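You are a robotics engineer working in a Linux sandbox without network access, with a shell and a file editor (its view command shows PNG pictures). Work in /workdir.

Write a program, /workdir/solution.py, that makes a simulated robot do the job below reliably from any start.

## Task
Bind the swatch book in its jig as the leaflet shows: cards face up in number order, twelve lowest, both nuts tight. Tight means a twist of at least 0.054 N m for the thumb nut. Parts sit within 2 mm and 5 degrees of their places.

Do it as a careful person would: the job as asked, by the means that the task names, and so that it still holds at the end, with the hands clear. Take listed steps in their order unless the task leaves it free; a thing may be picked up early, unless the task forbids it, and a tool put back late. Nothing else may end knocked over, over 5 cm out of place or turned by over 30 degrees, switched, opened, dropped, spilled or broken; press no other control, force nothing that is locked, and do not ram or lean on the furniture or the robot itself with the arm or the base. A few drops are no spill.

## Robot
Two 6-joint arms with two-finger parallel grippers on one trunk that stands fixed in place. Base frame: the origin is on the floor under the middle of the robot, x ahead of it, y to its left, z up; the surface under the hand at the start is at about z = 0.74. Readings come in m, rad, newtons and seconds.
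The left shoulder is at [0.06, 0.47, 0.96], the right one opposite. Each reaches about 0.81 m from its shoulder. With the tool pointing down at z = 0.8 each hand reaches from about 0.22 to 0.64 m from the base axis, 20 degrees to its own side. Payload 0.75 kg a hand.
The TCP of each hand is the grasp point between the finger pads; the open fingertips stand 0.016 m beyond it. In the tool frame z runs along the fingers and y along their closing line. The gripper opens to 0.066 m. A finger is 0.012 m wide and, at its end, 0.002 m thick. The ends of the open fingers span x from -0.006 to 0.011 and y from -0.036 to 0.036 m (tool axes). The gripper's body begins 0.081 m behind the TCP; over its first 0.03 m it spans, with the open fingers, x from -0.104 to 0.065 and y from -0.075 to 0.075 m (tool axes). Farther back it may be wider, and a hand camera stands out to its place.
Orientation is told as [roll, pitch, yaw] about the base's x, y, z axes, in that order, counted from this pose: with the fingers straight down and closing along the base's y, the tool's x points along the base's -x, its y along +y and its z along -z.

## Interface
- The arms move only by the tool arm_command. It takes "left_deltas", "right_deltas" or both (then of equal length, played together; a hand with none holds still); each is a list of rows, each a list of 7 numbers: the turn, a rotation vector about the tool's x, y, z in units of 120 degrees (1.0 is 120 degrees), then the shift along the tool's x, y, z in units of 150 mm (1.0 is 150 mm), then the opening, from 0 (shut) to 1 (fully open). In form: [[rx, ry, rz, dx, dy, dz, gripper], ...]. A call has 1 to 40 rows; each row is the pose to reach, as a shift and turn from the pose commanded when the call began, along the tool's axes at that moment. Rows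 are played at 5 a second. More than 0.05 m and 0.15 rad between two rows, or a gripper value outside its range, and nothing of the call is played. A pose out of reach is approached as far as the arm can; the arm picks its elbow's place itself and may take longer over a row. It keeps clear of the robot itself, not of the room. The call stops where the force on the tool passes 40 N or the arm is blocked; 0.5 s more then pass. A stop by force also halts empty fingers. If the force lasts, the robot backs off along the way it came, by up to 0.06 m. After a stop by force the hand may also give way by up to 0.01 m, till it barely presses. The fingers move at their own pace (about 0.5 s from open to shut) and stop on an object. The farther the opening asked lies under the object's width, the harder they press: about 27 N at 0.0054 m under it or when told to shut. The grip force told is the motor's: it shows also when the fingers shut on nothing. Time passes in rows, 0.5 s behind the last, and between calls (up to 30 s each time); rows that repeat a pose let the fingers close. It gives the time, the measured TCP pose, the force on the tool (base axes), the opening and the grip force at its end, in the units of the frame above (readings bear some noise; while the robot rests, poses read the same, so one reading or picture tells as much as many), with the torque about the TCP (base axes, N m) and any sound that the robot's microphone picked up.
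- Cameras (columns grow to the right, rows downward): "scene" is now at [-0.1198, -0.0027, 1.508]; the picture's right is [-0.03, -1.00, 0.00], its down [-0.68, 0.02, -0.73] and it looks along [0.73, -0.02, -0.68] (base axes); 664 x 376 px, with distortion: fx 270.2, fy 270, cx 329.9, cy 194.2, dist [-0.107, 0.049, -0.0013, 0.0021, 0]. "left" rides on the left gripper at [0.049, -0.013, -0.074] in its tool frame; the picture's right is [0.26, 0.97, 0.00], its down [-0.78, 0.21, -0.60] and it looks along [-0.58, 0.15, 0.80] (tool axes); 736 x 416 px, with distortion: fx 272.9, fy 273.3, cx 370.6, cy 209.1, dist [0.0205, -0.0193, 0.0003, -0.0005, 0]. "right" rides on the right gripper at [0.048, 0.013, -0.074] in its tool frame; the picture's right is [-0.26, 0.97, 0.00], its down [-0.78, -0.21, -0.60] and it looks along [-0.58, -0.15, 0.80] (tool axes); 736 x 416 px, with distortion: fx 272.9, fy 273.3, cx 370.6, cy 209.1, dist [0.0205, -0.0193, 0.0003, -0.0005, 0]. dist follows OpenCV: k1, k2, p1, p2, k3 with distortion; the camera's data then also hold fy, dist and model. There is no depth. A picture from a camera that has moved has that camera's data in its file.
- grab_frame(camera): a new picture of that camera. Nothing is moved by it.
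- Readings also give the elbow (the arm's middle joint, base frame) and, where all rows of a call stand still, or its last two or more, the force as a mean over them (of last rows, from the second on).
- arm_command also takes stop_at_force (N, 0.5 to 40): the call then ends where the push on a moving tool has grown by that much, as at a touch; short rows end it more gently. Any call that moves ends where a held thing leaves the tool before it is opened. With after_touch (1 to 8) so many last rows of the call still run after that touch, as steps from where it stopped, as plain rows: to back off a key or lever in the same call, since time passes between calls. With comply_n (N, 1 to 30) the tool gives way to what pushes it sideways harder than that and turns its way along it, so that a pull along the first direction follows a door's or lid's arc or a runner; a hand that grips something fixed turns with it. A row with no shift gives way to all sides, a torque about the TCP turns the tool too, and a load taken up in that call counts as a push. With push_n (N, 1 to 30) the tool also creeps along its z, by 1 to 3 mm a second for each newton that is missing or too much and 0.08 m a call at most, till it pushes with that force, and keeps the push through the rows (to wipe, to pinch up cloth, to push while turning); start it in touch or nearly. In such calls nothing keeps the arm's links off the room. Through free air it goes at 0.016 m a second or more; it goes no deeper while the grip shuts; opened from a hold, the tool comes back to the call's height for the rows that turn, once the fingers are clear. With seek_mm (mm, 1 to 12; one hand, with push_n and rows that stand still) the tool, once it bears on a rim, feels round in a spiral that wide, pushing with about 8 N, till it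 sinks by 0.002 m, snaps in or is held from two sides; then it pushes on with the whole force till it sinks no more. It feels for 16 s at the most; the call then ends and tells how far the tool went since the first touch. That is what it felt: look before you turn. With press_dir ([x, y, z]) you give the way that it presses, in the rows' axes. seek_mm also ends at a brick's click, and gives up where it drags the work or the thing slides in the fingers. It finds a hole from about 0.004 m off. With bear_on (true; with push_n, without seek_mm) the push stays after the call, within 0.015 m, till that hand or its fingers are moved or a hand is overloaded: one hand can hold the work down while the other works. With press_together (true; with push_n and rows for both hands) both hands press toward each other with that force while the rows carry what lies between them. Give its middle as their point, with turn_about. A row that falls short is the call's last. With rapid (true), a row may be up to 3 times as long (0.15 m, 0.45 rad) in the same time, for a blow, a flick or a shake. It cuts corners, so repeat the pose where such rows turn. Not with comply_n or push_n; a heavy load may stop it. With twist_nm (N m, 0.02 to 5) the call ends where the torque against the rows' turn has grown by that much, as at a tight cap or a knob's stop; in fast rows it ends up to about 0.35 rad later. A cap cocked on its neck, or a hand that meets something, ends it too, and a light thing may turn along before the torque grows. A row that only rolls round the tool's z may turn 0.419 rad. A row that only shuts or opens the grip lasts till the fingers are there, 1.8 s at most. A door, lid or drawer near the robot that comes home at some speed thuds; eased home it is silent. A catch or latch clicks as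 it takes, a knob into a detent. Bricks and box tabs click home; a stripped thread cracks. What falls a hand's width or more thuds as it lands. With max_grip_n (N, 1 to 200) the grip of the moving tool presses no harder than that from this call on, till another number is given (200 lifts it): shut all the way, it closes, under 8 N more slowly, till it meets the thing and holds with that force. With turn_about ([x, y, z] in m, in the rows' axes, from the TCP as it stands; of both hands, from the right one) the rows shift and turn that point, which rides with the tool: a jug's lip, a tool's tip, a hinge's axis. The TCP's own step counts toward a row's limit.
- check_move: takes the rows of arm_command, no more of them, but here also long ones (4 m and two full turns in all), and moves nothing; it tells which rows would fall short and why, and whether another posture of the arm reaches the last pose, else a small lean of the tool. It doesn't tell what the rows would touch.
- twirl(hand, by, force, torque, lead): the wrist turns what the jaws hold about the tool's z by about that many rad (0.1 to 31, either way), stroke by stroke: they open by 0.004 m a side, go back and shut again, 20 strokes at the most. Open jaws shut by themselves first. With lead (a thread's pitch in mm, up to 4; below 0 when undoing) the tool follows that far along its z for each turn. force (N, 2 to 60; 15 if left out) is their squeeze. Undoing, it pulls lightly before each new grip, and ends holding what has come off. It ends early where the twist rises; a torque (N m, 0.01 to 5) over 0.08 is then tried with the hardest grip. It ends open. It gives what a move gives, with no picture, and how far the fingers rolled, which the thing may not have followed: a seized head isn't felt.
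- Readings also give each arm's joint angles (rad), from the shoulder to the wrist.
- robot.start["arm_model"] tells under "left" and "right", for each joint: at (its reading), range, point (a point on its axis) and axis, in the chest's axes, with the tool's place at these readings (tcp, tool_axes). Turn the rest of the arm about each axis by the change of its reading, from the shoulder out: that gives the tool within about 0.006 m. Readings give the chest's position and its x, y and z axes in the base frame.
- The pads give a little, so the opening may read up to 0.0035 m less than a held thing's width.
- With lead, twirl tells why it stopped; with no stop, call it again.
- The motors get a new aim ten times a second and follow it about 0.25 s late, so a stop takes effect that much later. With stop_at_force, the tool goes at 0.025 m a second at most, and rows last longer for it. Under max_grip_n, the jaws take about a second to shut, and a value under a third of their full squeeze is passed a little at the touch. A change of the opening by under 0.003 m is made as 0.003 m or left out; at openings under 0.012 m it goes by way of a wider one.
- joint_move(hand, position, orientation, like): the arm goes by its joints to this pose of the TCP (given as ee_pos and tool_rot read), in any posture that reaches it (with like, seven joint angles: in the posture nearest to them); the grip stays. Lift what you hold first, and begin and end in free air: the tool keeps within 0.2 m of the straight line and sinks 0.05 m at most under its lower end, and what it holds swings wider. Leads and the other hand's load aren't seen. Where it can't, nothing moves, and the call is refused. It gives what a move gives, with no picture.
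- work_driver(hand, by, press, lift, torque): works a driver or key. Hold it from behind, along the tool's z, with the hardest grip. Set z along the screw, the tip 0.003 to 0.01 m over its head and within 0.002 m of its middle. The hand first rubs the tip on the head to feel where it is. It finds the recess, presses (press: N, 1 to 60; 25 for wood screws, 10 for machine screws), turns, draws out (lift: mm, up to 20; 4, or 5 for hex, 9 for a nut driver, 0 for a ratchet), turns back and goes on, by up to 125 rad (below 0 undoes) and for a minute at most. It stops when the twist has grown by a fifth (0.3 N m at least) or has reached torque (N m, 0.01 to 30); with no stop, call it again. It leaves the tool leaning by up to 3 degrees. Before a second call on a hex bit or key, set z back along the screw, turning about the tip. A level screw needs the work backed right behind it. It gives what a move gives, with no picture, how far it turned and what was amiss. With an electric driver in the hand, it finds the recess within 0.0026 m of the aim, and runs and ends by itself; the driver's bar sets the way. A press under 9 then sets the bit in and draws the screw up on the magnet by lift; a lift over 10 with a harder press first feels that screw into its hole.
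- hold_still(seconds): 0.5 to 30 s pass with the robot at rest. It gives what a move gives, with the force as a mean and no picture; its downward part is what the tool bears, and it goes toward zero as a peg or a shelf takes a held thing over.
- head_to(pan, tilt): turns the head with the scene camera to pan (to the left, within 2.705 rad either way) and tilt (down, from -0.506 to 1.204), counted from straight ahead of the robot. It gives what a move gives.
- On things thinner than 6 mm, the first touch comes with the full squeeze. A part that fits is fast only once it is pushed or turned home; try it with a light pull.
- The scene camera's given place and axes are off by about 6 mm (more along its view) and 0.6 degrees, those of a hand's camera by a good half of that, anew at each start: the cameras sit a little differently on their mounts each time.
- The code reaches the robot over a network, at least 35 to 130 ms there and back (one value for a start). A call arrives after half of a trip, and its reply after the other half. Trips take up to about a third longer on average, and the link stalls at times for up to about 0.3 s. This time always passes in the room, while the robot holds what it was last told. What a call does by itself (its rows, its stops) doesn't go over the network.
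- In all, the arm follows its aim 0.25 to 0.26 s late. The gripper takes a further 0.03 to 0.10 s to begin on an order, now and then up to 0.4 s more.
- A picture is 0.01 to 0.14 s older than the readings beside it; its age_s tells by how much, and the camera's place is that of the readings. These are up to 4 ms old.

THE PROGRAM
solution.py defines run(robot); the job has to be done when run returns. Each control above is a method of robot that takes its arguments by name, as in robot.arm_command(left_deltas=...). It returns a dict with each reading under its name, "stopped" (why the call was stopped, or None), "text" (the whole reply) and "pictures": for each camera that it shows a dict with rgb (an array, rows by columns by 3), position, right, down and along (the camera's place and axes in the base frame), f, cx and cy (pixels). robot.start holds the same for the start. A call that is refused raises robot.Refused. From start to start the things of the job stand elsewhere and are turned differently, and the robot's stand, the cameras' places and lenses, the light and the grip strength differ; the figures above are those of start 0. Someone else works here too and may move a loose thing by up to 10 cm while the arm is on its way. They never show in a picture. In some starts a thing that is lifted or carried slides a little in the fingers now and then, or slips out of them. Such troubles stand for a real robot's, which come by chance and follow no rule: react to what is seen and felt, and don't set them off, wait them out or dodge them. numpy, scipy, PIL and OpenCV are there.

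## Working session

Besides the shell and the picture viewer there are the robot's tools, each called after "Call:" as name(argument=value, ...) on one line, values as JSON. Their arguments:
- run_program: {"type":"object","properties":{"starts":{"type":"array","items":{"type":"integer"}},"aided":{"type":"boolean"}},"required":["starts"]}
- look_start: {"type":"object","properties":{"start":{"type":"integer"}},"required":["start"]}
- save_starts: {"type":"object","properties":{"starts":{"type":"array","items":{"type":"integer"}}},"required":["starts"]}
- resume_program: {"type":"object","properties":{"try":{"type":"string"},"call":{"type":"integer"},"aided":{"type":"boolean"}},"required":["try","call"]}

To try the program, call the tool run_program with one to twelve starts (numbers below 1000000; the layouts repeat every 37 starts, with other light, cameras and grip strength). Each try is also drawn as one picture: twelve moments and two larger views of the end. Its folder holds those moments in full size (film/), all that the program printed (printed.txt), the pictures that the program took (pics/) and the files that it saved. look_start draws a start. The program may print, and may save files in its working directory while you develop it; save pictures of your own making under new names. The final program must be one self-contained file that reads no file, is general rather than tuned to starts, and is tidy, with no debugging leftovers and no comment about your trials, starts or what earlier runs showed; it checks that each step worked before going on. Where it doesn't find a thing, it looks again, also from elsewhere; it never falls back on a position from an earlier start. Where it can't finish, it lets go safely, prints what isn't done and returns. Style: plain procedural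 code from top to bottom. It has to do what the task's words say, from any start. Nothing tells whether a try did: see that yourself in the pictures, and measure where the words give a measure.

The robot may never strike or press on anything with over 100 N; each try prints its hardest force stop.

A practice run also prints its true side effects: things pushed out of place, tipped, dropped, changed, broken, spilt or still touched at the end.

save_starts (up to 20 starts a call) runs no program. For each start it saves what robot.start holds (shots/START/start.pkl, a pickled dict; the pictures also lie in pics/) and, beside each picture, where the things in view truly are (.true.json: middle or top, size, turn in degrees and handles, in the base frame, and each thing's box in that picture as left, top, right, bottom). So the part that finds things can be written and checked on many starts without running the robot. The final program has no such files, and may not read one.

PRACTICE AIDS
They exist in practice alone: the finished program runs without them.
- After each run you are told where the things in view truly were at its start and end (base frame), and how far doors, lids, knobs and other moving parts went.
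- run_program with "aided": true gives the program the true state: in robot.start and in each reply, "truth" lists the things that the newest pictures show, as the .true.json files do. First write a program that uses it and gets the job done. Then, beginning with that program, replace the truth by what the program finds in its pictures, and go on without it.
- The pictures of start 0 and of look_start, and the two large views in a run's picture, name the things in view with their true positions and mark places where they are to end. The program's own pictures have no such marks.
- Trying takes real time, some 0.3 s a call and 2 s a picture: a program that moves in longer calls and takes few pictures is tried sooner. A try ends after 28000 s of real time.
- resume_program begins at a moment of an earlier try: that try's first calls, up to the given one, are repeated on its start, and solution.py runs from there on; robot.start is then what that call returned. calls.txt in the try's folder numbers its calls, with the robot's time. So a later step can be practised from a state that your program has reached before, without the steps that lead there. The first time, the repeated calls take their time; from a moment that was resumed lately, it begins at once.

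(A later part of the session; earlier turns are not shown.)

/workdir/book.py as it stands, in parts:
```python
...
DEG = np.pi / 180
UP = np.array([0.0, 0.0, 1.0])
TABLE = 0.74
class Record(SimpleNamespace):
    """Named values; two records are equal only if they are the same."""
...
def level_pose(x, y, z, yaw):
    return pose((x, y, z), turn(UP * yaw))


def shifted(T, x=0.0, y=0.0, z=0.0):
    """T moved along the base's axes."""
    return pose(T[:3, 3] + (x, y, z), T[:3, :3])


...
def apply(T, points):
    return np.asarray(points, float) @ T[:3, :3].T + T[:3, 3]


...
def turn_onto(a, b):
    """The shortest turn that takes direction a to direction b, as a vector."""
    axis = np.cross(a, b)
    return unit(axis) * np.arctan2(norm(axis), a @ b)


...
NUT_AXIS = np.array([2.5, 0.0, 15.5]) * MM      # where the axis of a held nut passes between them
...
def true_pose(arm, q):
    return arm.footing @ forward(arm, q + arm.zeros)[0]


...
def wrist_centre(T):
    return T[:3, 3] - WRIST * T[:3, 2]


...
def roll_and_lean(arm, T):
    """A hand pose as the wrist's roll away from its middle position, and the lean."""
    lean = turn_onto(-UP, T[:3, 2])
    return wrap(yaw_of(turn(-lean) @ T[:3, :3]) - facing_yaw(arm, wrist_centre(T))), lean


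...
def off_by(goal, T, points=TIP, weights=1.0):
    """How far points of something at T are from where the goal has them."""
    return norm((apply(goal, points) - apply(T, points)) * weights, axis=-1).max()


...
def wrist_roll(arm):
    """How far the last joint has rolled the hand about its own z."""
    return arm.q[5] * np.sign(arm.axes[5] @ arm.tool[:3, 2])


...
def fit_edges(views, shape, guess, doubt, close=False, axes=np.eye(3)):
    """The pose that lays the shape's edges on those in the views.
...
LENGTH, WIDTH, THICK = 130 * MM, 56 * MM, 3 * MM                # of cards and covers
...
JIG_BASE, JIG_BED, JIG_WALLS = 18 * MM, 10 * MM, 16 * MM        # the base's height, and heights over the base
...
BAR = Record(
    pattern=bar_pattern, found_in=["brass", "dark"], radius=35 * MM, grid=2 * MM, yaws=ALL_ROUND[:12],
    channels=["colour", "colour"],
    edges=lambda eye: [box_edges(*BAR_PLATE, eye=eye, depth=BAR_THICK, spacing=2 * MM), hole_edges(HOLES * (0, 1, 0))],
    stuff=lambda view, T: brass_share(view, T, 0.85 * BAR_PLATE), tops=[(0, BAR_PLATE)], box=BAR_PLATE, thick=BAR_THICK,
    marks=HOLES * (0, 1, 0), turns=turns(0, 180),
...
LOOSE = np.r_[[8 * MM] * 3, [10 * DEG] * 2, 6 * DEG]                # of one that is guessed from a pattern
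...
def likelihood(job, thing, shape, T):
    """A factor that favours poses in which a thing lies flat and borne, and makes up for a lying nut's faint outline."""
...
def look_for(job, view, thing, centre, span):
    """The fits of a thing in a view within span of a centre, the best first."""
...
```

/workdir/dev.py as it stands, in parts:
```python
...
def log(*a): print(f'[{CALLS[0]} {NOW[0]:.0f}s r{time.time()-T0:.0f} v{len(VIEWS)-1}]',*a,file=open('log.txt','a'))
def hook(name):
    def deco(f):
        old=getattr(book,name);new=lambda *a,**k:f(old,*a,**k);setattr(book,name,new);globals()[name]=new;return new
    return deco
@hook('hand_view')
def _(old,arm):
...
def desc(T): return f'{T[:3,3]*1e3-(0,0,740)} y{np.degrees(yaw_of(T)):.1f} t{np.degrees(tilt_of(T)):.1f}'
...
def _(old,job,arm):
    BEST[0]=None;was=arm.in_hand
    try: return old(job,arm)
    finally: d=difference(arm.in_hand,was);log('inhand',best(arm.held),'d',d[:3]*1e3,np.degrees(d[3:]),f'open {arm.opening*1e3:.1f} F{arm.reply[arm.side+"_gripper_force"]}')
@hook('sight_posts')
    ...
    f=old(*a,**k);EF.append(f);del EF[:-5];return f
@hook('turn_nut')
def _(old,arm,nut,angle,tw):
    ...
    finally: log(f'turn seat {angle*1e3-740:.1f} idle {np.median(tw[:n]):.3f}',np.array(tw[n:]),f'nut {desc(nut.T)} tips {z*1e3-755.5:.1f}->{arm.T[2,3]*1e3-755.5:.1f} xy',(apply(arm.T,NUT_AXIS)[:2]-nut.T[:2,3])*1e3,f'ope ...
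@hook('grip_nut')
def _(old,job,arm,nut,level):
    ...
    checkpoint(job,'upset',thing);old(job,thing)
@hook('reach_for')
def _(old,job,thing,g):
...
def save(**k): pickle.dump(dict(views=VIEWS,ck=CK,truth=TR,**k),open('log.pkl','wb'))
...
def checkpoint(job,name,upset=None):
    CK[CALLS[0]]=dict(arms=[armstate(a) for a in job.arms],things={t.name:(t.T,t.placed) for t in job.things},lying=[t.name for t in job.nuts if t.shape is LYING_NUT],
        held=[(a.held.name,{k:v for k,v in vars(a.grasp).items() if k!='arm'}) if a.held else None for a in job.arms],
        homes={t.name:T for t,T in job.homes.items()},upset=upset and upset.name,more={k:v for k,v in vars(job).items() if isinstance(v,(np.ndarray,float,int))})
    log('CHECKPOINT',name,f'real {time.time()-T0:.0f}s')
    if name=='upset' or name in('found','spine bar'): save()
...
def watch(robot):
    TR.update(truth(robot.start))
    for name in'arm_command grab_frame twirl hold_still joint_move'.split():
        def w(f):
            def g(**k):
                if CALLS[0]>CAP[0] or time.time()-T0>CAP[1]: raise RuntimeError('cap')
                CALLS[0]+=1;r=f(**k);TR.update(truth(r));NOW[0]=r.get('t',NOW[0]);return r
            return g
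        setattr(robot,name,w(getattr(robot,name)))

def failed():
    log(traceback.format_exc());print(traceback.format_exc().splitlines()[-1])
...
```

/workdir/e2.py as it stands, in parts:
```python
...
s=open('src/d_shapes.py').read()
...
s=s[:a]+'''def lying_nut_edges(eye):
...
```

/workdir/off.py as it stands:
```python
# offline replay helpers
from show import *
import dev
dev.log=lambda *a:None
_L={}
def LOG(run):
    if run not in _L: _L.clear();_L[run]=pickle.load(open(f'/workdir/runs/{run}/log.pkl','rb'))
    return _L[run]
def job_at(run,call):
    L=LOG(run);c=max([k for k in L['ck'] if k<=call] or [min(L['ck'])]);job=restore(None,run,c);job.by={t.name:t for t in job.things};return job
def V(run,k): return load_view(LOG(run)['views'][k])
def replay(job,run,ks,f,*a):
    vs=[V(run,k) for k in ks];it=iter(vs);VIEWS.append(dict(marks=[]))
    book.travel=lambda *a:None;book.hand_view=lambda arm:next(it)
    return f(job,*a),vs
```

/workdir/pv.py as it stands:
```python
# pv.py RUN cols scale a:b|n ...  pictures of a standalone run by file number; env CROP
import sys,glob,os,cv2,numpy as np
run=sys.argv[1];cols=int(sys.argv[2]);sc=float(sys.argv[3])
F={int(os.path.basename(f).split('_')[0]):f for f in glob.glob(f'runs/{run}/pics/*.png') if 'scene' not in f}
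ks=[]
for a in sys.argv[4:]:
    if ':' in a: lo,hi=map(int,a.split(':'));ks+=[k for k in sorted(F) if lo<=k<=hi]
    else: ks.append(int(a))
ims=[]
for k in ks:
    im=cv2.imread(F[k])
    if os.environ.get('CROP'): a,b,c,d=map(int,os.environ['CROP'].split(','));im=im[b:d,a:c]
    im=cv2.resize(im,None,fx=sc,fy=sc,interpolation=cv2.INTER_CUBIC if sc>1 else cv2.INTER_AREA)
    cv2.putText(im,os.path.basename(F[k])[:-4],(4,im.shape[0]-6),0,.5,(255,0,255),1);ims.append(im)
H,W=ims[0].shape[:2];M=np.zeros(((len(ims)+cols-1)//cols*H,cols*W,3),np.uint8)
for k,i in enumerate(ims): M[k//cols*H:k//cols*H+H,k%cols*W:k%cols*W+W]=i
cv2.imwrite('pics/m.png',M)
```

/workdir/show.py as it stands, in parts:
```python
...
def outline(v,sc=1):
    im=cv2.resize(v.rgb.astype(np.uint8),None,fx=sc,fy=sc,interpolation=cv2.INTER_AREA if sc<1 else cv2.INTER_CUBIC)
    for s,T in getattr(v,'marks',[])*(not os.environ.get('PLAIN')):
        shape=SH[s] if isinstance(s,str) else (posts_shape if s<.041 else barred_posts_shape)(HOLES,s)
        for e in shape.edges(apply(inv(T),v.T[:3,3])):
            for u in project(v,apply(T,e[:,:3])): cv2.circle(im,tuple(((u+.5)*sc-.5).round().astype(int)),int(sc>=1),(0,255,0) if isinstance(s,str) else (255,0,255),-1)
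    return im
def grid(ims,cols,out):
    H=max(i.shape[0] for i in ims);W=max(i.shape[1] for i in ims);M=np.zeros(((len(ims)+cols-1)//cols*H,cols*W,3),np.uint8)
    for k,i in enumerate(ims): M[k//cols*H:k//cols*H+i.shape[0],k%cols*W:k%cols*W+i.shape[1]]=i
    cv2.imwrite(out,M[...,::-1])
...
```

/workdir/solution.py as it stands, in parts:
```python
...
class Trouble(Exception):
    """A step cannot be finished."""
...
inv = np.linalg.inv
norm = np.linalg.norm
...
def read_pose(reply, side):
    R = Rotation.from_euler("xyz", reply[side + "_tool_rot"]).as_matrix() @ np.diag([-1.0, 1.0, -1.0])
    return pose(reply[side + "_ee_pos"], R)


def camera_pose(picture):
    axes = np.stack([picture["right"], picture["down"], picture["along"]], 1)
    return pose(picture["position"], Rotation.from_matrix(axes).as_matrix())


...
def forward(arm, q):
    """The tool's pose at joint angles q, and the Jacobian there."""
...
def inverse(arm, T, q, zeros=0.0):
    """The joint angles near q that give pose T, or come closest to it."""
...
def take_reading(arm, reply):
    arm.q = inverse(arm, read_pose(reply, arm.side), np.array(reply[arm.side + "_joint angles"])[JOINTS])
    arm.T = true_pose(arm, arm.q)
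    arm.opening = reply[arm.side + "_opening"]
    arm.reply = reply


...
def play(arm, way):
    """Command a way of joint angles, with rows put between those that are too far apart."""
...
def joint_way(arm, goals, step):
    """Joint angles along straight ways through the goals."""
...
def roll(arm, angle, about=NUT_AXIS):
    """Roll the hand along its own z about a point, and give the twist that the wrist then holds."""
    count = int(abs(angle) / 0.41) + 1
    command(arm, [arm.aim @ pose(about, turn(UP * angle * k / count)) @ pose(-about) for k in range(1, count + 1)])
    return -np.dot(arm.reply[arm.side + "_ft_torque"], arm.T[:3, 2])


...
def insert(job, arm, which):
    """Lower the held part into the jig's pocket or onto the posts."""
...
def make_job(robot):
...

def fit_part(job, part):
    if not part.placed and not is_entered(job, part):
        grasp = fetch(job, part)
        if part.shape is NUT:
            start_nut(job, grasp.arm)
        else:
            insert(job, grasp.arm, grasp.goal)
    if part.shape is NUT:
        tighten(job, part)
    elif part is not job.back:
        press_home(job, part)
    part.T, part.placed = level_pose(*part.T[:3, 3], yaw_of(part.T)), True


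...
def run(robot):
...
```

View /workdir/pics/m.png

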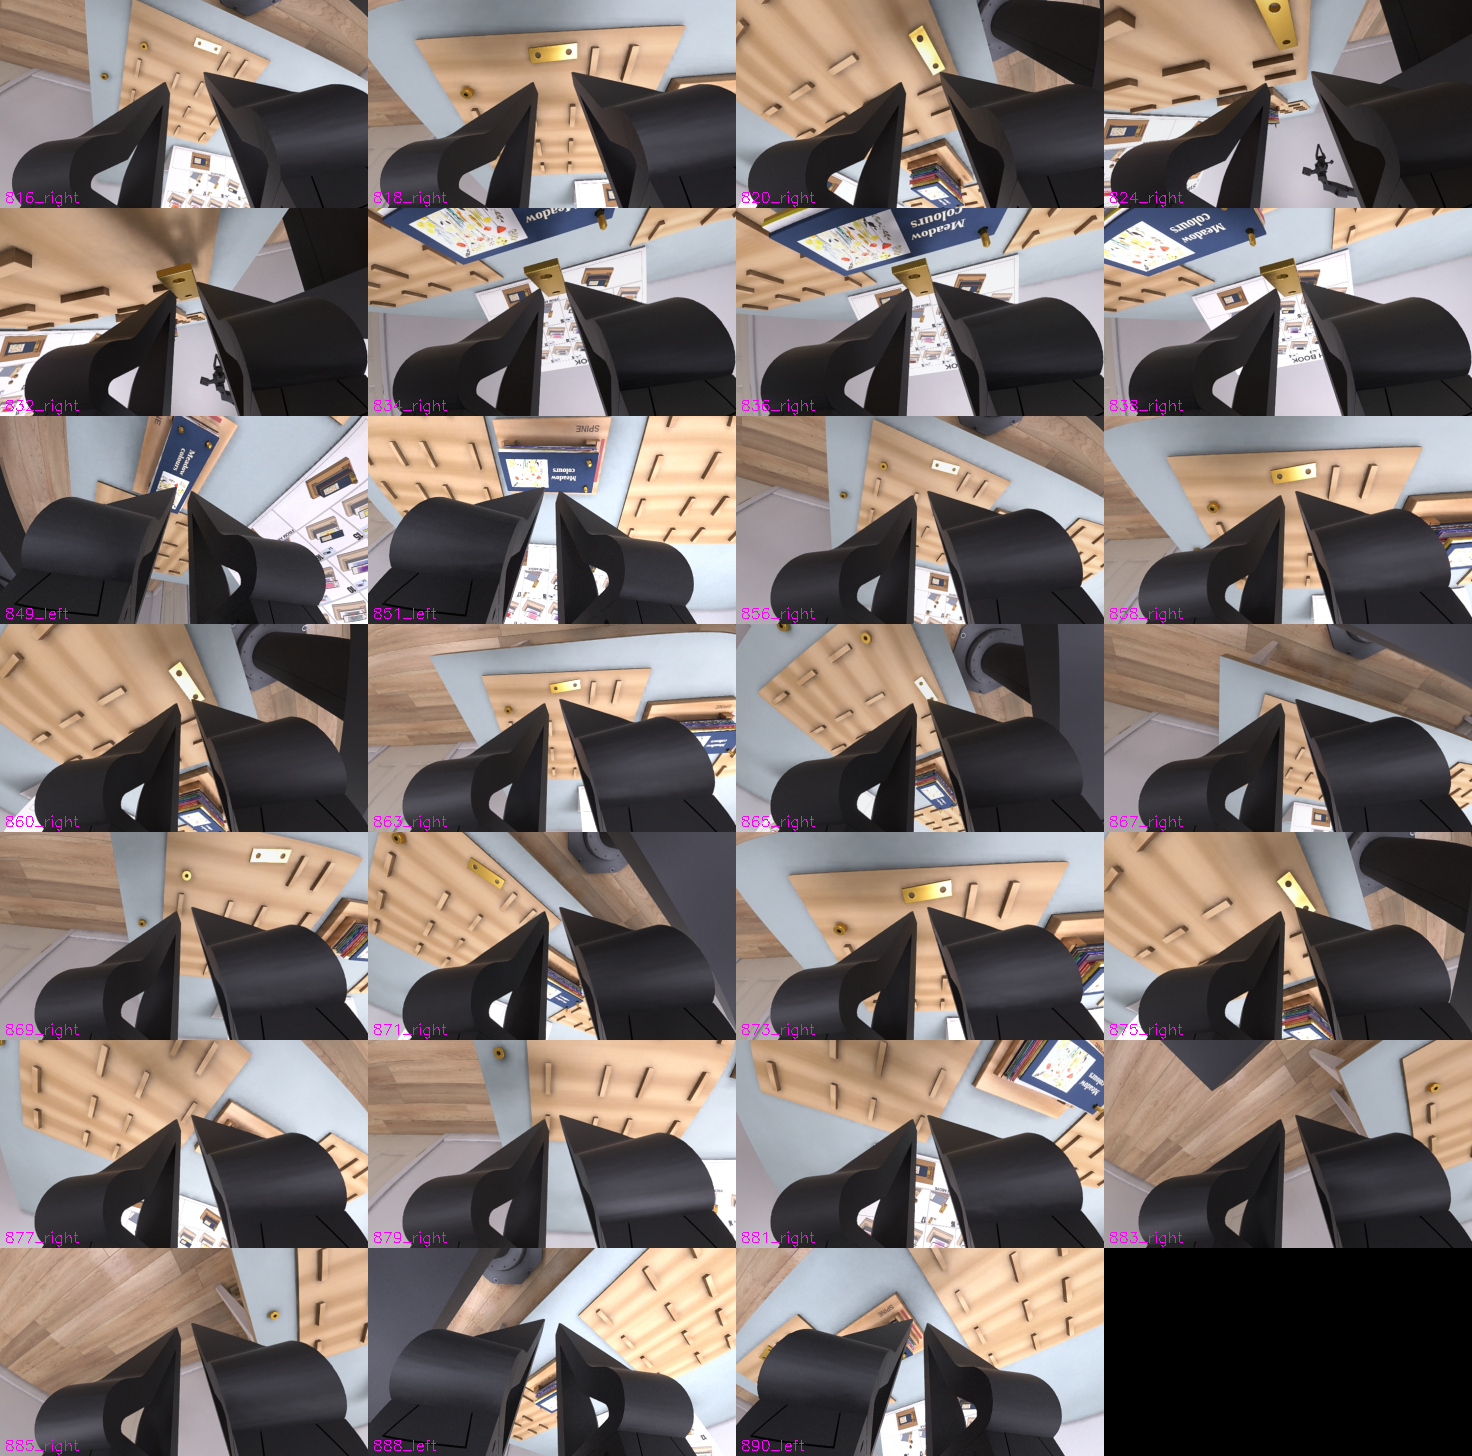

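```bash
cd /workdir && cat > ghost.py <<'E'
# ghost.py RUN [stop-after-picture-number[:text] ...]: replay a standalone run's pictures through its program, with dev logging
import sys,os,glob,json,pickle,importlib.util
RUN=sys.argv[1];D=f'/workdir/runs/{RUN}'
sp=importlib.util.spec_from_file_location('book',D+'/solution.py');m=importlib.util.module_from_spec(sp);sys.modules['book']=m;sp.loader.exec_module(m)
sys.path.insert(0,'/workdir');os.chdir(D)
if os.path.exists('log.txt'): os.remove('log.txt')
from dev import *
import dev
F=sorted((int(os.path.basename(f).split('_')[0]),f) for f in glob.glob('pics/*.png') if not os.path.basename(f).startswith('000'))
G=[l.split() for l in open('calls.txt') if 'grab_frame' in l];assert len(G)==len(F),(len(G),len(F))
STOPS={int(a.split(':')[0]):a.split(':')[1] for a in sys.argv[2:]}
start=pickle.load(open(f'/workdir/shots/{RUN.split("start")[1]}/start.pkl','rb'))
class End(Exception): pass
class Ghost:
    Refused=KeyError
    def __init__(s): s.start=start;s.k=0;s.width={};s.T={};s.open={}
    def reply(s,arm,T):
        q=inverse(arm,T,arm.q)
        return {'t':NOW[0],'stopped':None,'text':'',arm.side+'_ee_pos':T[:3,3],arm.side+'_tool_rot':Rotation.from_matrix(T[:3,:3]@np.diag([-1.,1,-1])).as_euler('xyz'),
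            arm.side+'_joint angles':np.insert(q,2,0),arm.side+'_opening':s.open.get(arm.side,.066),arm.side+'_gripper_force':0,arm.side+'_ft_torque':np.zeros(3)}
    def joint_move(s,hand,**k): arm=A[hand];return s.reply(arm,arm.aim)
    def grab_frame(s,camera): return dict(pictures={camera:s.pic})
R=Ghost();job=make_job(R);A={a.side:a for a in job.arms}
def command(arm,aims,**k):
    R.open[arm.side]=arm.grip if arm.grip>0 else max(0,R.width.get(arm.side,0)-1.2e-3)
    for aim in aims[2::3]: arm.q=inverse(arm,aim,arm.q)
    take_reading(arm,R.reply(arm,aims[-1]));arm.aim=aims[-1];return True
book.command=command
for a in job.arms: a.bias*=0;a.rest*=0;a.slack*=0
def creep(arm,goal,step=0,free=True): play(arm,joint_way(arm,[goal],.03))
book.creep=creep
@hook('reach_for')
def _(old,job,thing,g): R.width[g.arm.side]=getattr(g,'width',0);old(job,thing,g)
@hook('grip_nut')
def _(old,job,arm,*a): R.width[arm.side]=.0155;old(job,arm,*a)
def peek(k):
    n,f=F[k];side=f.split('_')[-1][:-4];p=json.load(open(f[:-3]+'json'));return n,f,side,p,camera_pose(p)@inv(A[side].nominal_mount)
@hook('turn_nut')
def _(old,arm,nut,seated,tw):
    old(arm,nut,seated,tw)
    def more(k):
        if k>=len(F): return False
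        n,f,side,p,T=peek(k);return side==arm.side and norm(T[:3,3]-forward(arm,arm.q)[0][:3,3])<.015 and abs(int(G[k][0])-int(G[k-1][0]))>4
    return not(more(R.k) and more(R.k+1))
@hook('hand_view')
def _(old,arm):
    if R.k>=len(F): raise End
    n,f,side,p,T=peek(R.k);CALLS[0]=int(G[R.k][0]);NOW[0]=float(G[R.k][1])
    d=norm(T[:3,3]-forward(arm,arm.q)[0][:3,3])
    if side!=arm.side or d>.03: log('DIVERGES',n,side,arm.side,f'{d*1e3:.0f}mm')
    if side!=arm.side: raise End
    R.k+=1;R.pic=dict(p,rgb=cv2.imread(f)[...,::-1].copy());take_reading(arm,R.reply(arm,T));arm.aim=T
    v=old(arm);VIEWS[-1]['tag']=f'{n} '+inspect.stack()[2].function;R.last=n;return v
@hook('travel')
def _(old,job,arm,goal):
    if getattr(R,'last',0) in STOPS:
        what=STOPS.pop(R.last)
        if what=='drop': R.width[arm.side]=0
        raise Trouble('injected '+what)
    old(job,arm,goal)
@hook('fit_part')
def _(old,job,part): old(job,part);checkpoint(job,part.name)
book.make_job=lambda r:job
try: book.run(R)
except End: log('END')
except Exception: failed()
checkpoint(job,'end');save()
E
(timeout 570 python ghost.py 044_start301 838:drop > g301.out 2>&1 &  timeout 570 python ghost.py 044_start303 > g303.out 2>&1; wait); tail -3 g301.out g303.out; for r in 301 303; do grep -E "DIVERG|TROUBLE|END|Error" runs/044_start$r/log.txt | cut -c1-150 | head -20; tail -1 runs/044_start$r/log.txt | cut -c1-150; done
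```

```text
[73 130s r32 v32] DIVERGES 90 right right 267mm
[75 134s r32 v33] DIVERGES 93 right right 266mm
[77 139s r34 v34] DIVERGES 95 right right 158mm
[79 144s r34 v35] DIVERGES 98 right right 158mm
[170 288s r48 v58] DIVERGES 200 right right 83mm
[170 288s r48 v59] TROUBLE the hand does not show the back cover as it should; trying again
[173 297s r48 v59] DIVERGES 204 left left 223mm
[183 308s r48 v60] DIVERGES 215 left left 251mm
[185 311s r48 v61] DIVERGES 217 left left 126mm
[187 312s r48 v62] DIVERGES 219 left left 126mm
[200 326s r49 v63] DIVERGES 233 left right 372mm
[200 326s r49 v63] END
[200 326s r49 v63] CHECKPOINT end real 49s
[85 156s r38 v38] DIVERGES 105 right right 209mm
[87 161s r38 v39] DIVERGES 108 right right 211mm
[89 165s r40 v40] DIVERGES 110 right right 211mm
[91 169s r41 v41] DIVERGES 112 right right 213mm
[97 184s r42 v44] DIVERGES 120 right right 219mm
[99 188s r42 v45] DIVERGES 122 right right 152mm
[101 191s r44 v46] DIVERGES 125 right right 366mm
[103 195s r45 v47] DIVERGES 127 right right 105mm
[106 205s r45 v48] DIVERGES 131 left right 225mm
[106 205s r45 v48] END
[106 205s r45 v48] CHECKPOINT end real 45stail: option used in invalid context -- 3
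```

```bash
cd /workdir && cat >> off.py <<'E'
import glob,json
def P(job,run,n,opening=.03):
    "view of picture n of a standalone run, with the calibration in job"
    f=glob.glob(f'/workdir/runs/{run}/pics/{n:03d}_*.png')[0];side=f.split('_')[-1][:-4];p=json.load(open(f[:-3]+'json'));arm=job.arms[side=='right']
    T=camera_pose(p)@inv(arm.nominal_mount);q=arm.home.copy()
    away=wrist_centre(T)-arm.shoulder;sense=np.sign(arm.axes[0,2]);q[0]=sense*np.arctan2(away[1],away[0]);q[5]=-sense*roll_and_lean(arm,T)[0]
    arm.q=inverse(arm,T,q);arm.T=true_pose(arm,arm.q);arm.opening=opening;assert off_by(T,forward(arm,arm.q)[0])<1e-3
    arm.robot=Record(grab_frame=lambda camera:dict(pictures={camera:dict(p,rgb=cv2.imread(f)[...,::-1].copy())}))
    return HV(arm)
HV=book.hand_view
def preplay(job,run,ns,f,*a,opening=.03):
    it=iter(ns);vs=[];book.travel=lambda *a:None
    def hv(arm): vs.append(P(job,run,next(it),opening));return vs[-1]
    book.hand_view=hv;return f(job,*a),vs
E
cat > t35.py <<'E'
from off import *
run='044_start301';job=job_at(run,9999)
for a in job.arms: a.held=None
for t in job.things: print(t.name,t.T is not None and desc(t.T)) if t not in job.cards else 0
T=level_pose(.438,.014,TABLE+JIG_BASE,91*DEG);job.jig.T=T
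for k,p in enumerate(job.parts[:14]): p.T=shifted(T,z=JIG_BED+THICK*(k+1));p.placed=True
b=job.boards[1]
for n in(668,704,816,856):
    was=b.T;preplay(job,run,[n],locate_board,b,opening=.028);print(n,desc(b.T))
print(desc(job.bar.T))
for ns in((818,820),(858,860),(873,875)):
    for op in(.028,.012):
        j=job.bar;T0=j.T;r,vs=preplay(job,run,ns,book.close_look,j,j.T,.04,opening=op);print(ns,op,r,desc(j.T));j.T=T0
E
python t35.py
```

```text
back cover [ 434.42 -320.5    24.07] y92.3 t1.9
front cover [ 602.36 -173.62   15.83] y89.0 t1.5
spine bar [ 335.72 -229.39   10.  ] y1.9 t0.0
first nut [ 380.05 -361.47   14.73] y0.0 t0.0
second nut [ 481.07 -433.47    9.79] y-0.0 t0.1
left board [480.89 311.87   6.  ] y95.6 t0.0
right board [ 477.35 -246.11    6.  ] y89.0 t0.0
jig [443.05  13.7   18.72] y91.0 t0.1
leaflet [679.95  10.79   0.  ] y90.0 t0.0
668 [ 476.99 -245.14    6.  ] y88.8 t0.0
704 [ 477.65 -244.12    6.  ] y88.6 t0.0
816 [ 473.94 -243.03    6.  ] y88.4 t0.0
856 [ 475.49 -242.6     6.  ] y88.3 t0.0
[ 334.08 -224.13   10.  ] y1.1 t0.0
(818, 820) 0.028 0.0 [ 334.08 -224.13   10.  ] y1.1 t0.0
(818, 820) 0.012 0.0 [ 334.08 -224.13   10.  ] y1.1 t0.0
(858, 860) 0.028 0.0 [ 334.08 -224.13   10.  ] y1.1 t0.0
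(858, 860) 0.012 0.0 [ 334.08 -224.13   10.  ] y1.1 t0.0
(873, 875) 0.028 0.0 [ 334.08 -224.13   10.  ] y1.1 t0.0
(873, 875) 0.012 0.0 [ 334.08 -224.13   10.  ] y1.1 t0.0
```

```bash
cd /workdir && cat >> t35.py <<'E'
print([ (a.side,a.held) for a in job.arms], job.bar.placed)
ims=[]
for n,op in((818,.028),(820,.028),(858,.012),(860,.012),(869,.012),(871,.012)):
    v=P(job,run,n,op);f=fit_edges([v],BAR,job.bar.T,LOOSE,True);fs=look_for(job,v,job.bar,job.bar.T[:3,3],.04)
    print(n,desc(f.T),f'{f.support:.2f} {f.seen:.2f} stuff {BAR.stuff(v,f.T):.2f}',likelihood(job,job.bar,BAR,f.T),[(round(float(g.score),2),desc(g.T)) for g in fs[:1]])
    v.marks=[('BAR',f.T)];ims.append(outline(v,1)[:220,200:600])
grid(ims,3,'pics/m.png')
E
python t35.py | tail -7
```

```text
[('left', None), ('right', None)] False
818 [ 336.25 -221.01    8.17] y3.4 t16.6 0.40 1.00 stuff 0.92 0.94 [(0.29, '[ 336.24 -246.84    6.83] y-3.2 t12.4')]
820 [ 335.89 -226.03    4.54] y2.1 t5.5 0.66 0.86 stuff 0.87 0.8 [(0.29, '[ 330.8  -235.03   13.23] y16.3 t10.7')]
858 [ 339.18 -222.96    8.14] y2.4 t7.3 0.35 1.00 stuff 0.94 0.94 [(0.26, '[ 341.95 -248.85    6.78] y-2.1 t16.6')]
860 [ 339.27 -221.04    2.35] y6.2 t4.5 0.44 0.60 stuff 0.98 0.8 [(0.08, '[ 343.79 -209.97   10.49] y88.0 t16.0')]
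869 [ 337.53 -220.14    5.86] y5.7 t6.2 0.38 1.00 stuff 0.94 0.8 [(0.21, '[ 324.26 -226.47   11.9 ] y-0.6 t14.8')]
871 [ 338.85 -223.19    8.05] y5.1 t3.5 0.45 1.00 stuff 0.84 0.94 [(0.88, '[ 339.53 -235.95   10.  ] y6.4 t0.0')]
```

View /workdir/pics/m.png

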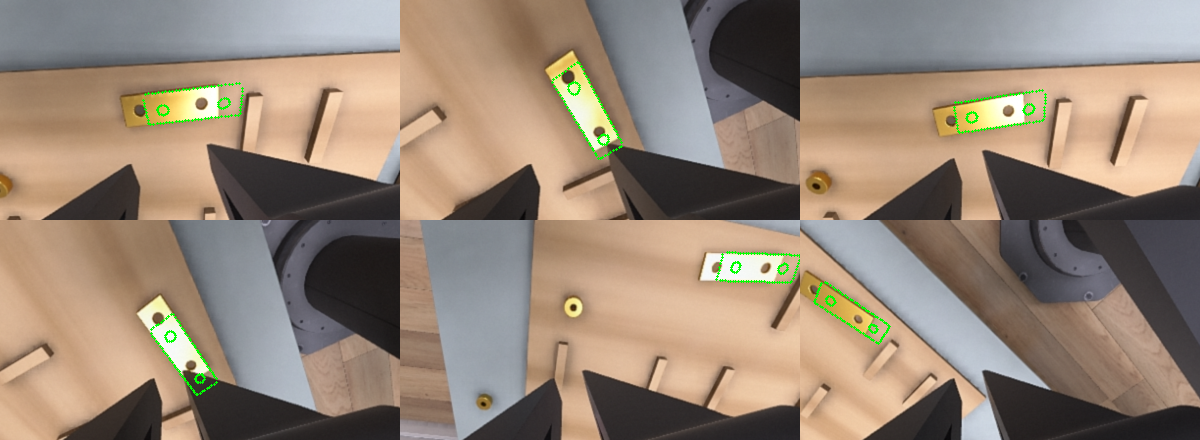

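```bash
cd /workdir && ls runs/044_start303/pics | grep png | sed 's/.png//g; s/_left/L/g; s/_right/R/g' | sort -n | tail -125 | tr '\n' ' '; grep -c . runs/044_start303/calls.txt
```

```text
945R 953R 955R 957R 968R 972R 975L 982L 984L 986L 995L 999L 1002R 1009R 1011R 1019R 1024R 1026R 1035R 1037R 1046R 1048R 1052R 1054R 1056R 1058R 1060R 1062R 1064R 1066R 1077R 1079R 1086R 1089R 1091R 1105R 1110R 1112R 1114R 1117L 1135R 1138R 1140R 1155R 1157R 1159R 1180R 1182R 1184R 1192R 1194R 1213R 1215R 1229L 1238L 1250L 1260L 1271L 1284L 1289R 1291R 1293R 1295R 1298L 1300L 1302L 1304L 1306L 1308L 1311R 1319R 1321R 1328R 1330R 1332R 1335R 1337R 1340L 1343R 1345R 1348L 1357L 1359L 1365R 1367R 1369R 1371R 1374L 1376L 1378L 1380L 1382L 1384L 1386L 1392R 1394R 1396R 1398R 1401L 1403L 1405L 1407L 1409L 1411L 1416R 1418R 1420R 1422R 1425L 1427L 1429L 1431L 1433L 1435L 1440R 1442R 1445R 1447R 1450L 1452L 1454L 1456L 1458L 1460L 1463L 1401
```

```bash
cd /workdir && CROP=130,0,610,300 python pv.py 044_start303 4 .75 1180:1321
```

```text
(no output)
```

View /workdir/pics/m.png

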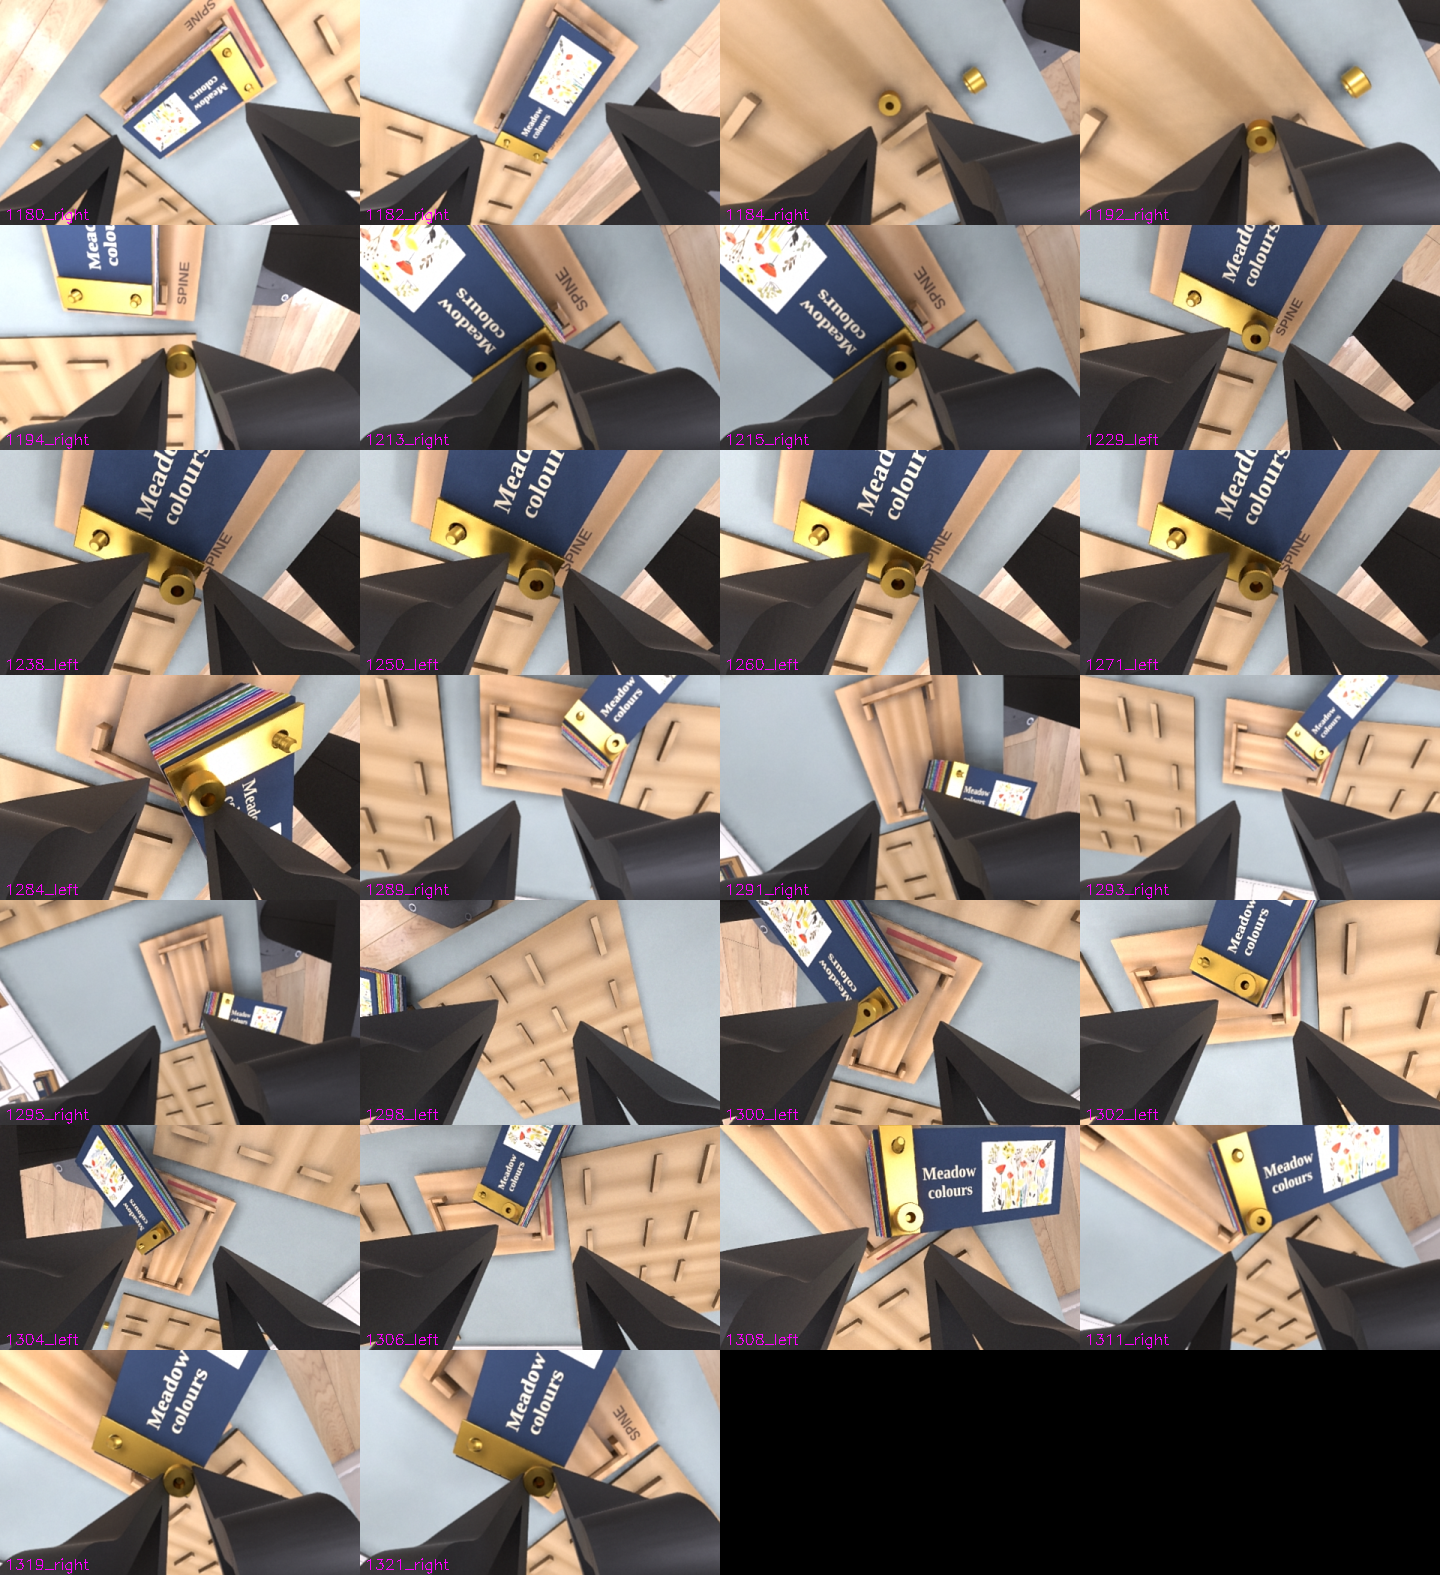

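```bash
cd /workdir && cat > t36.py <<'E'
from off import *
run='044_start303';job=job_at(run,9999)
for n in(1213,1215,1229,1238,1250,1260,1271,1284):
    v=P(job,run,n,.027);a=v.arm;print(n,apply(a.T,NUT_AXIS)*1e3-(0,0,740),'lean',turn_onto(-UP,a.T[:3,2])[:2]/DEG,'roll',round(wrist_roll(a)/DEG),a.q/DEG)
E
python t36.py; awk '$1>=1195 && $1<=1232' runs/044_start303/calls.txt | awk '{printf "%s:%s:%s ",$1,$2,substr($4,1,1)}'; echo; grep -E "turn seat" runs/040_start164/log.txt runs/040_start172/log.txt | sed 's/.*log.txt://; s/nut \[.*\] y[-0-9.]* t[0-9.]* //' | cut -c1-260
```

```text
1213 [363.01  11.62  82.46] lean [0.14 0.05] roll -3 [59.26 53.57 46.84 -3.67 79.66 -3.1 ]
1215 [362.87  12.07  87.  ] lean [0.08 0.32] roll -3 [59.22 53.65 45.81 -3.47 80.8  -3.1 ]
1229 [364.66  11.25 103.22] lean [-0.42 -0.1 ] roll -159 [ 56.72  45.71  57.77  -1.08  76.73 159.05]
1238 [365.25  13.43  75.97] lean [ 0.21 -0.18] roll -159 [ 56.69  47.56  59.64  -1.52  73.49 159.05]
1250 [363.46  16.41  75.31] lean [0.16 0.08] roll -159 [ 56.57  46.87  61.09  -1.27  72.83 159.4 ]
1260 [362.79  17.42  76.63] lean [0.23 0.26] roll -159 [ 56.53  46.62  61.3   -1.15  73.02 159.31]
1271 [361.96  16.61  80.9 ] lean [ 0.03 -0.01] roll -160 [ 56.7   46.09  61.46  -1.27  73.08 159.59]
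1284 [361.85  17.84  78.37] lean [-0.58 -0.19] roll -159 [ 56.56  45.49  63.11  -1.07  71.42 159.05]
1195:2017.8:a 1196:2018.8:a 1197:2019.7:a 1198:2020.4:a 1199:2021.2:a 1200:2022.2:a 1201:2025.6:a 1202:2026.5:a 1203:2027.3:a 1204:2030.7:a 1205:2030.8:g 1206:2032.0:a 1207:2033.0:a 1208:2033.7:a 1209:2034.5:a 1210:2035.3:a 1211:2036.3:a 1212:2039.5:a 1213:2040.5:a 1214:2042.7:a 1215:2043.4:a 1216:2046.8:a 1217:2046.9:g 1218:2047.9:a 1219:2049.5:a 1220:2054.4:a 1221:2058.2:a 1222:2058.2:g 1223:2062.0:a 1224:2062.1:g 1225:2065.9:a 1226:2066.0:g 1227:2069.7:a 1228:2069.8:g 1229:2074.2:a 1230:2076.8:a 1231:2076.8:g 1232:2080.0:a 
[986 1583s r1931 v245] turn seat 83.2 idle 0.080 [0.13] tips 83.4->82.7 xy [-0.55 -0.44] open 14.0 F27.6
[1000 1601s r1989 v246] turn seat 83.2 idle 0.090 [0.12] tips 79.5->78.4 xy [-1.54  1.95] open 13.7 F27.7
[1011 1616s r2041 v247] turn seat 83.2 idle 0.090 [0.11] tips 79.6->78.6 xy [-1.65  1.47] open 13.7 F27.4
[1020 1629s r2088 v248] turn seat 83.2 idle 0.090 [0.08] tips 77.8->77.2 xy [-1.58  1.48] open 14.0 F27.9
[1031 1644s r2146 v249] turn seat 83.2 idle 0.090 [0.12 0.12] tips 78.1->77.6 xy [-1.12  0.99] open 13.7 F28.4
[1048 1662s r2231 v250] turn seat 83.2 idle 0.095 [0.09 0.11 0.13 0.11 0.15 0.12 0.13 0.11 0.12] tips 76.9->76.0 xy [-3.15  2.11] open 13.7 F27.7
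[1068 1683s r2314 v251] turn seat 83.2 idle 0.110 [0.08 0.09 0.07 0.16 0.15 0.3  0.19] tips 76.6->75.1 xy [-1.46  0.66] open 14.0 F28.1
[1081 1696s r2374 v252] turn seat 83.2 idle 0.110 [0.19 0.17 0.28 0.19] tips 77.6->78.7 xy [0.44 2.38] open 14.0 F28.1
[1178 1854s r2706 v268] turn seat 83.2 idle 0.090 [0.07] tips 81.6->81.0 xy [ 0.41 -0.42] open 13.7 F28.3
[1189 1869s r2759 v269] turn seat 83.2 idle 0.090 [0.12] tips 79.3->79.0 xy [-0.78  0.32] open 13.7 F28.2
[1198 1882s r2802 v270] turn seat 83.2 idle 0.090 [0.13] tips 79.0->78.3 xy [-0.04 -0.5 ] open 14.0 F28.2
[1209 1898s r2858 v271] turn seat 83.2 idle 0.090 [0.07] tips 78.4->78.0 xy [-0.89 -0.11] open 13.7 F28.4
[1223 1915s r2931 v272] turn seat 83.2 idle 0.090 [0.11 0.08] tips 75.6->75.1 xy [-1.7   0.98] open 13.7 F28.5
[1246 1940s r3054 v273] turn seat 83.2 idle 0.090 [0.08 0.09 0.12 0.08 0.13 0.15 0.09 0.09 0.12] tips 76.2->75.7 xy [-0.79  0.27] open 14.0 F27.8
[1263 1958s r3140 v274] turn seat 83.2 idle 0.090 [0.12 0.07 0.13 0.15 0.17 0.21] tips 78.0->80.5 xy [-0.84 -2.84] open 13.7 F27.9
[1281 1975s r3192 v275] turn seat 83.2 idle 0.090 [0.24 0.17 0.3  0.18] tips 78.3->79.1 xy [-0.12  0.58] open 14.0 F28.2
[717 1127s r1416 v161] turn seat 83.9 idle 0.060 [0.07] tips 84.3->83.7 xy [ 1.33 -0.9 ] open 13.8 F32.7
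[790 1253s r1800 v171] turn seat 83.9 idle 0.055 [0.1] tips 83.9->82.8 xy [ 1.64 -1.59] open 13.8 F33.1
[804 1272s r1853 v172] turn seat 83.9 idle 0.070 [0.06] tips 82.2->81.5 xy [-0.1   0.12] open 13.5 F32.7
[816 1288s r1897 v173] turn seat 83.9 idle 0.065 [0.08] tips 80.2->79.5 xy [-1.45  0.99] open 13.8 F33.0
[827 1303s r1938 v174] turn seat 83.9 idle 0.070 [0.08] tips 79.6->78.9 xy [-1.03 -0.14] open 13.8 F32.9
[839 1319s r1980 v175] turn seat 83.9 idle 0.070 [0.08] tips 78.6->78.1 xy [-1.73  0.69] open 13.5 F32.7
[857 1339s r2040 v176] turn seat 83.9 idle 0.070 [0.07 0.1  0.12 0.27] tips 77.5->77.9 xy [-2.57 -0.1 ] open 13.8 F32.4
[875 1357s r2105 v177] turn seat 83.9 idle 0.079 [0.25 0.18 0.22 0.28] tips 78.1->79.7 xy [0.52 0.76] open 13.8 F33.2
[959 1473s r2402 v187] turn seat 83.9 idle 0.059 [0.06] tips 85.6->85.0 xy [ 2.73 -1.59] open 13.8 F32.8
[976 1494s r2459 v188] turn seat 83.9 idle 0.060 [0.06] tips 82.1->81.8 xy [-0.96  0.38] open 13.5 F32.9
[989 1511s r2514 v189] turn seat 83.9 idle 0.060 [0.06] tips 81.3->80.4 xy [-0.69  1.01] open 13.8 F33.8
[999 1525s r2569 v190] turn seat 83.9 idle 0.060 [0.05] tips 80.5->79.6 xy [-0.06  0.16] open 13.8 F32.6
[1016 1546s r2635 v191] turn seat 83.9 idle 0.059 [0.08 0.05] tips 80.7->79.9 xy [ 0.3  -0.41] open 13.8 F32.4
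[1033 1565s r2730 v192] turn seat 83.9 idle 0.059 [0.05 0.07 0.1  0.1  0.02 0.09 0.08] tips 77.0->81.8 xy [3.45 0.26] open 13.8 F33.1
[1052 1585s r2934 v193] turn seat 83.9 idle 0.060 [0.08 0.12 0.17 0.19] tips 80.9->80.9 xy [-0.92 -0.75] open 13.5 F33.2
[1068 1601s r3080 v194] turn seat 83.9 idle 0.068 [0.07 0.05 0.13 0.18 0.25] tips 79.6->80.2 xy [-0.7  -1.18] open 13.8 F33.0
```

```bash
cd /workdir && CROP=180,0,580,280 python pv.py 044_start303 2 1.8 1260 1271 1284 1302
```

```text
(no output)
```

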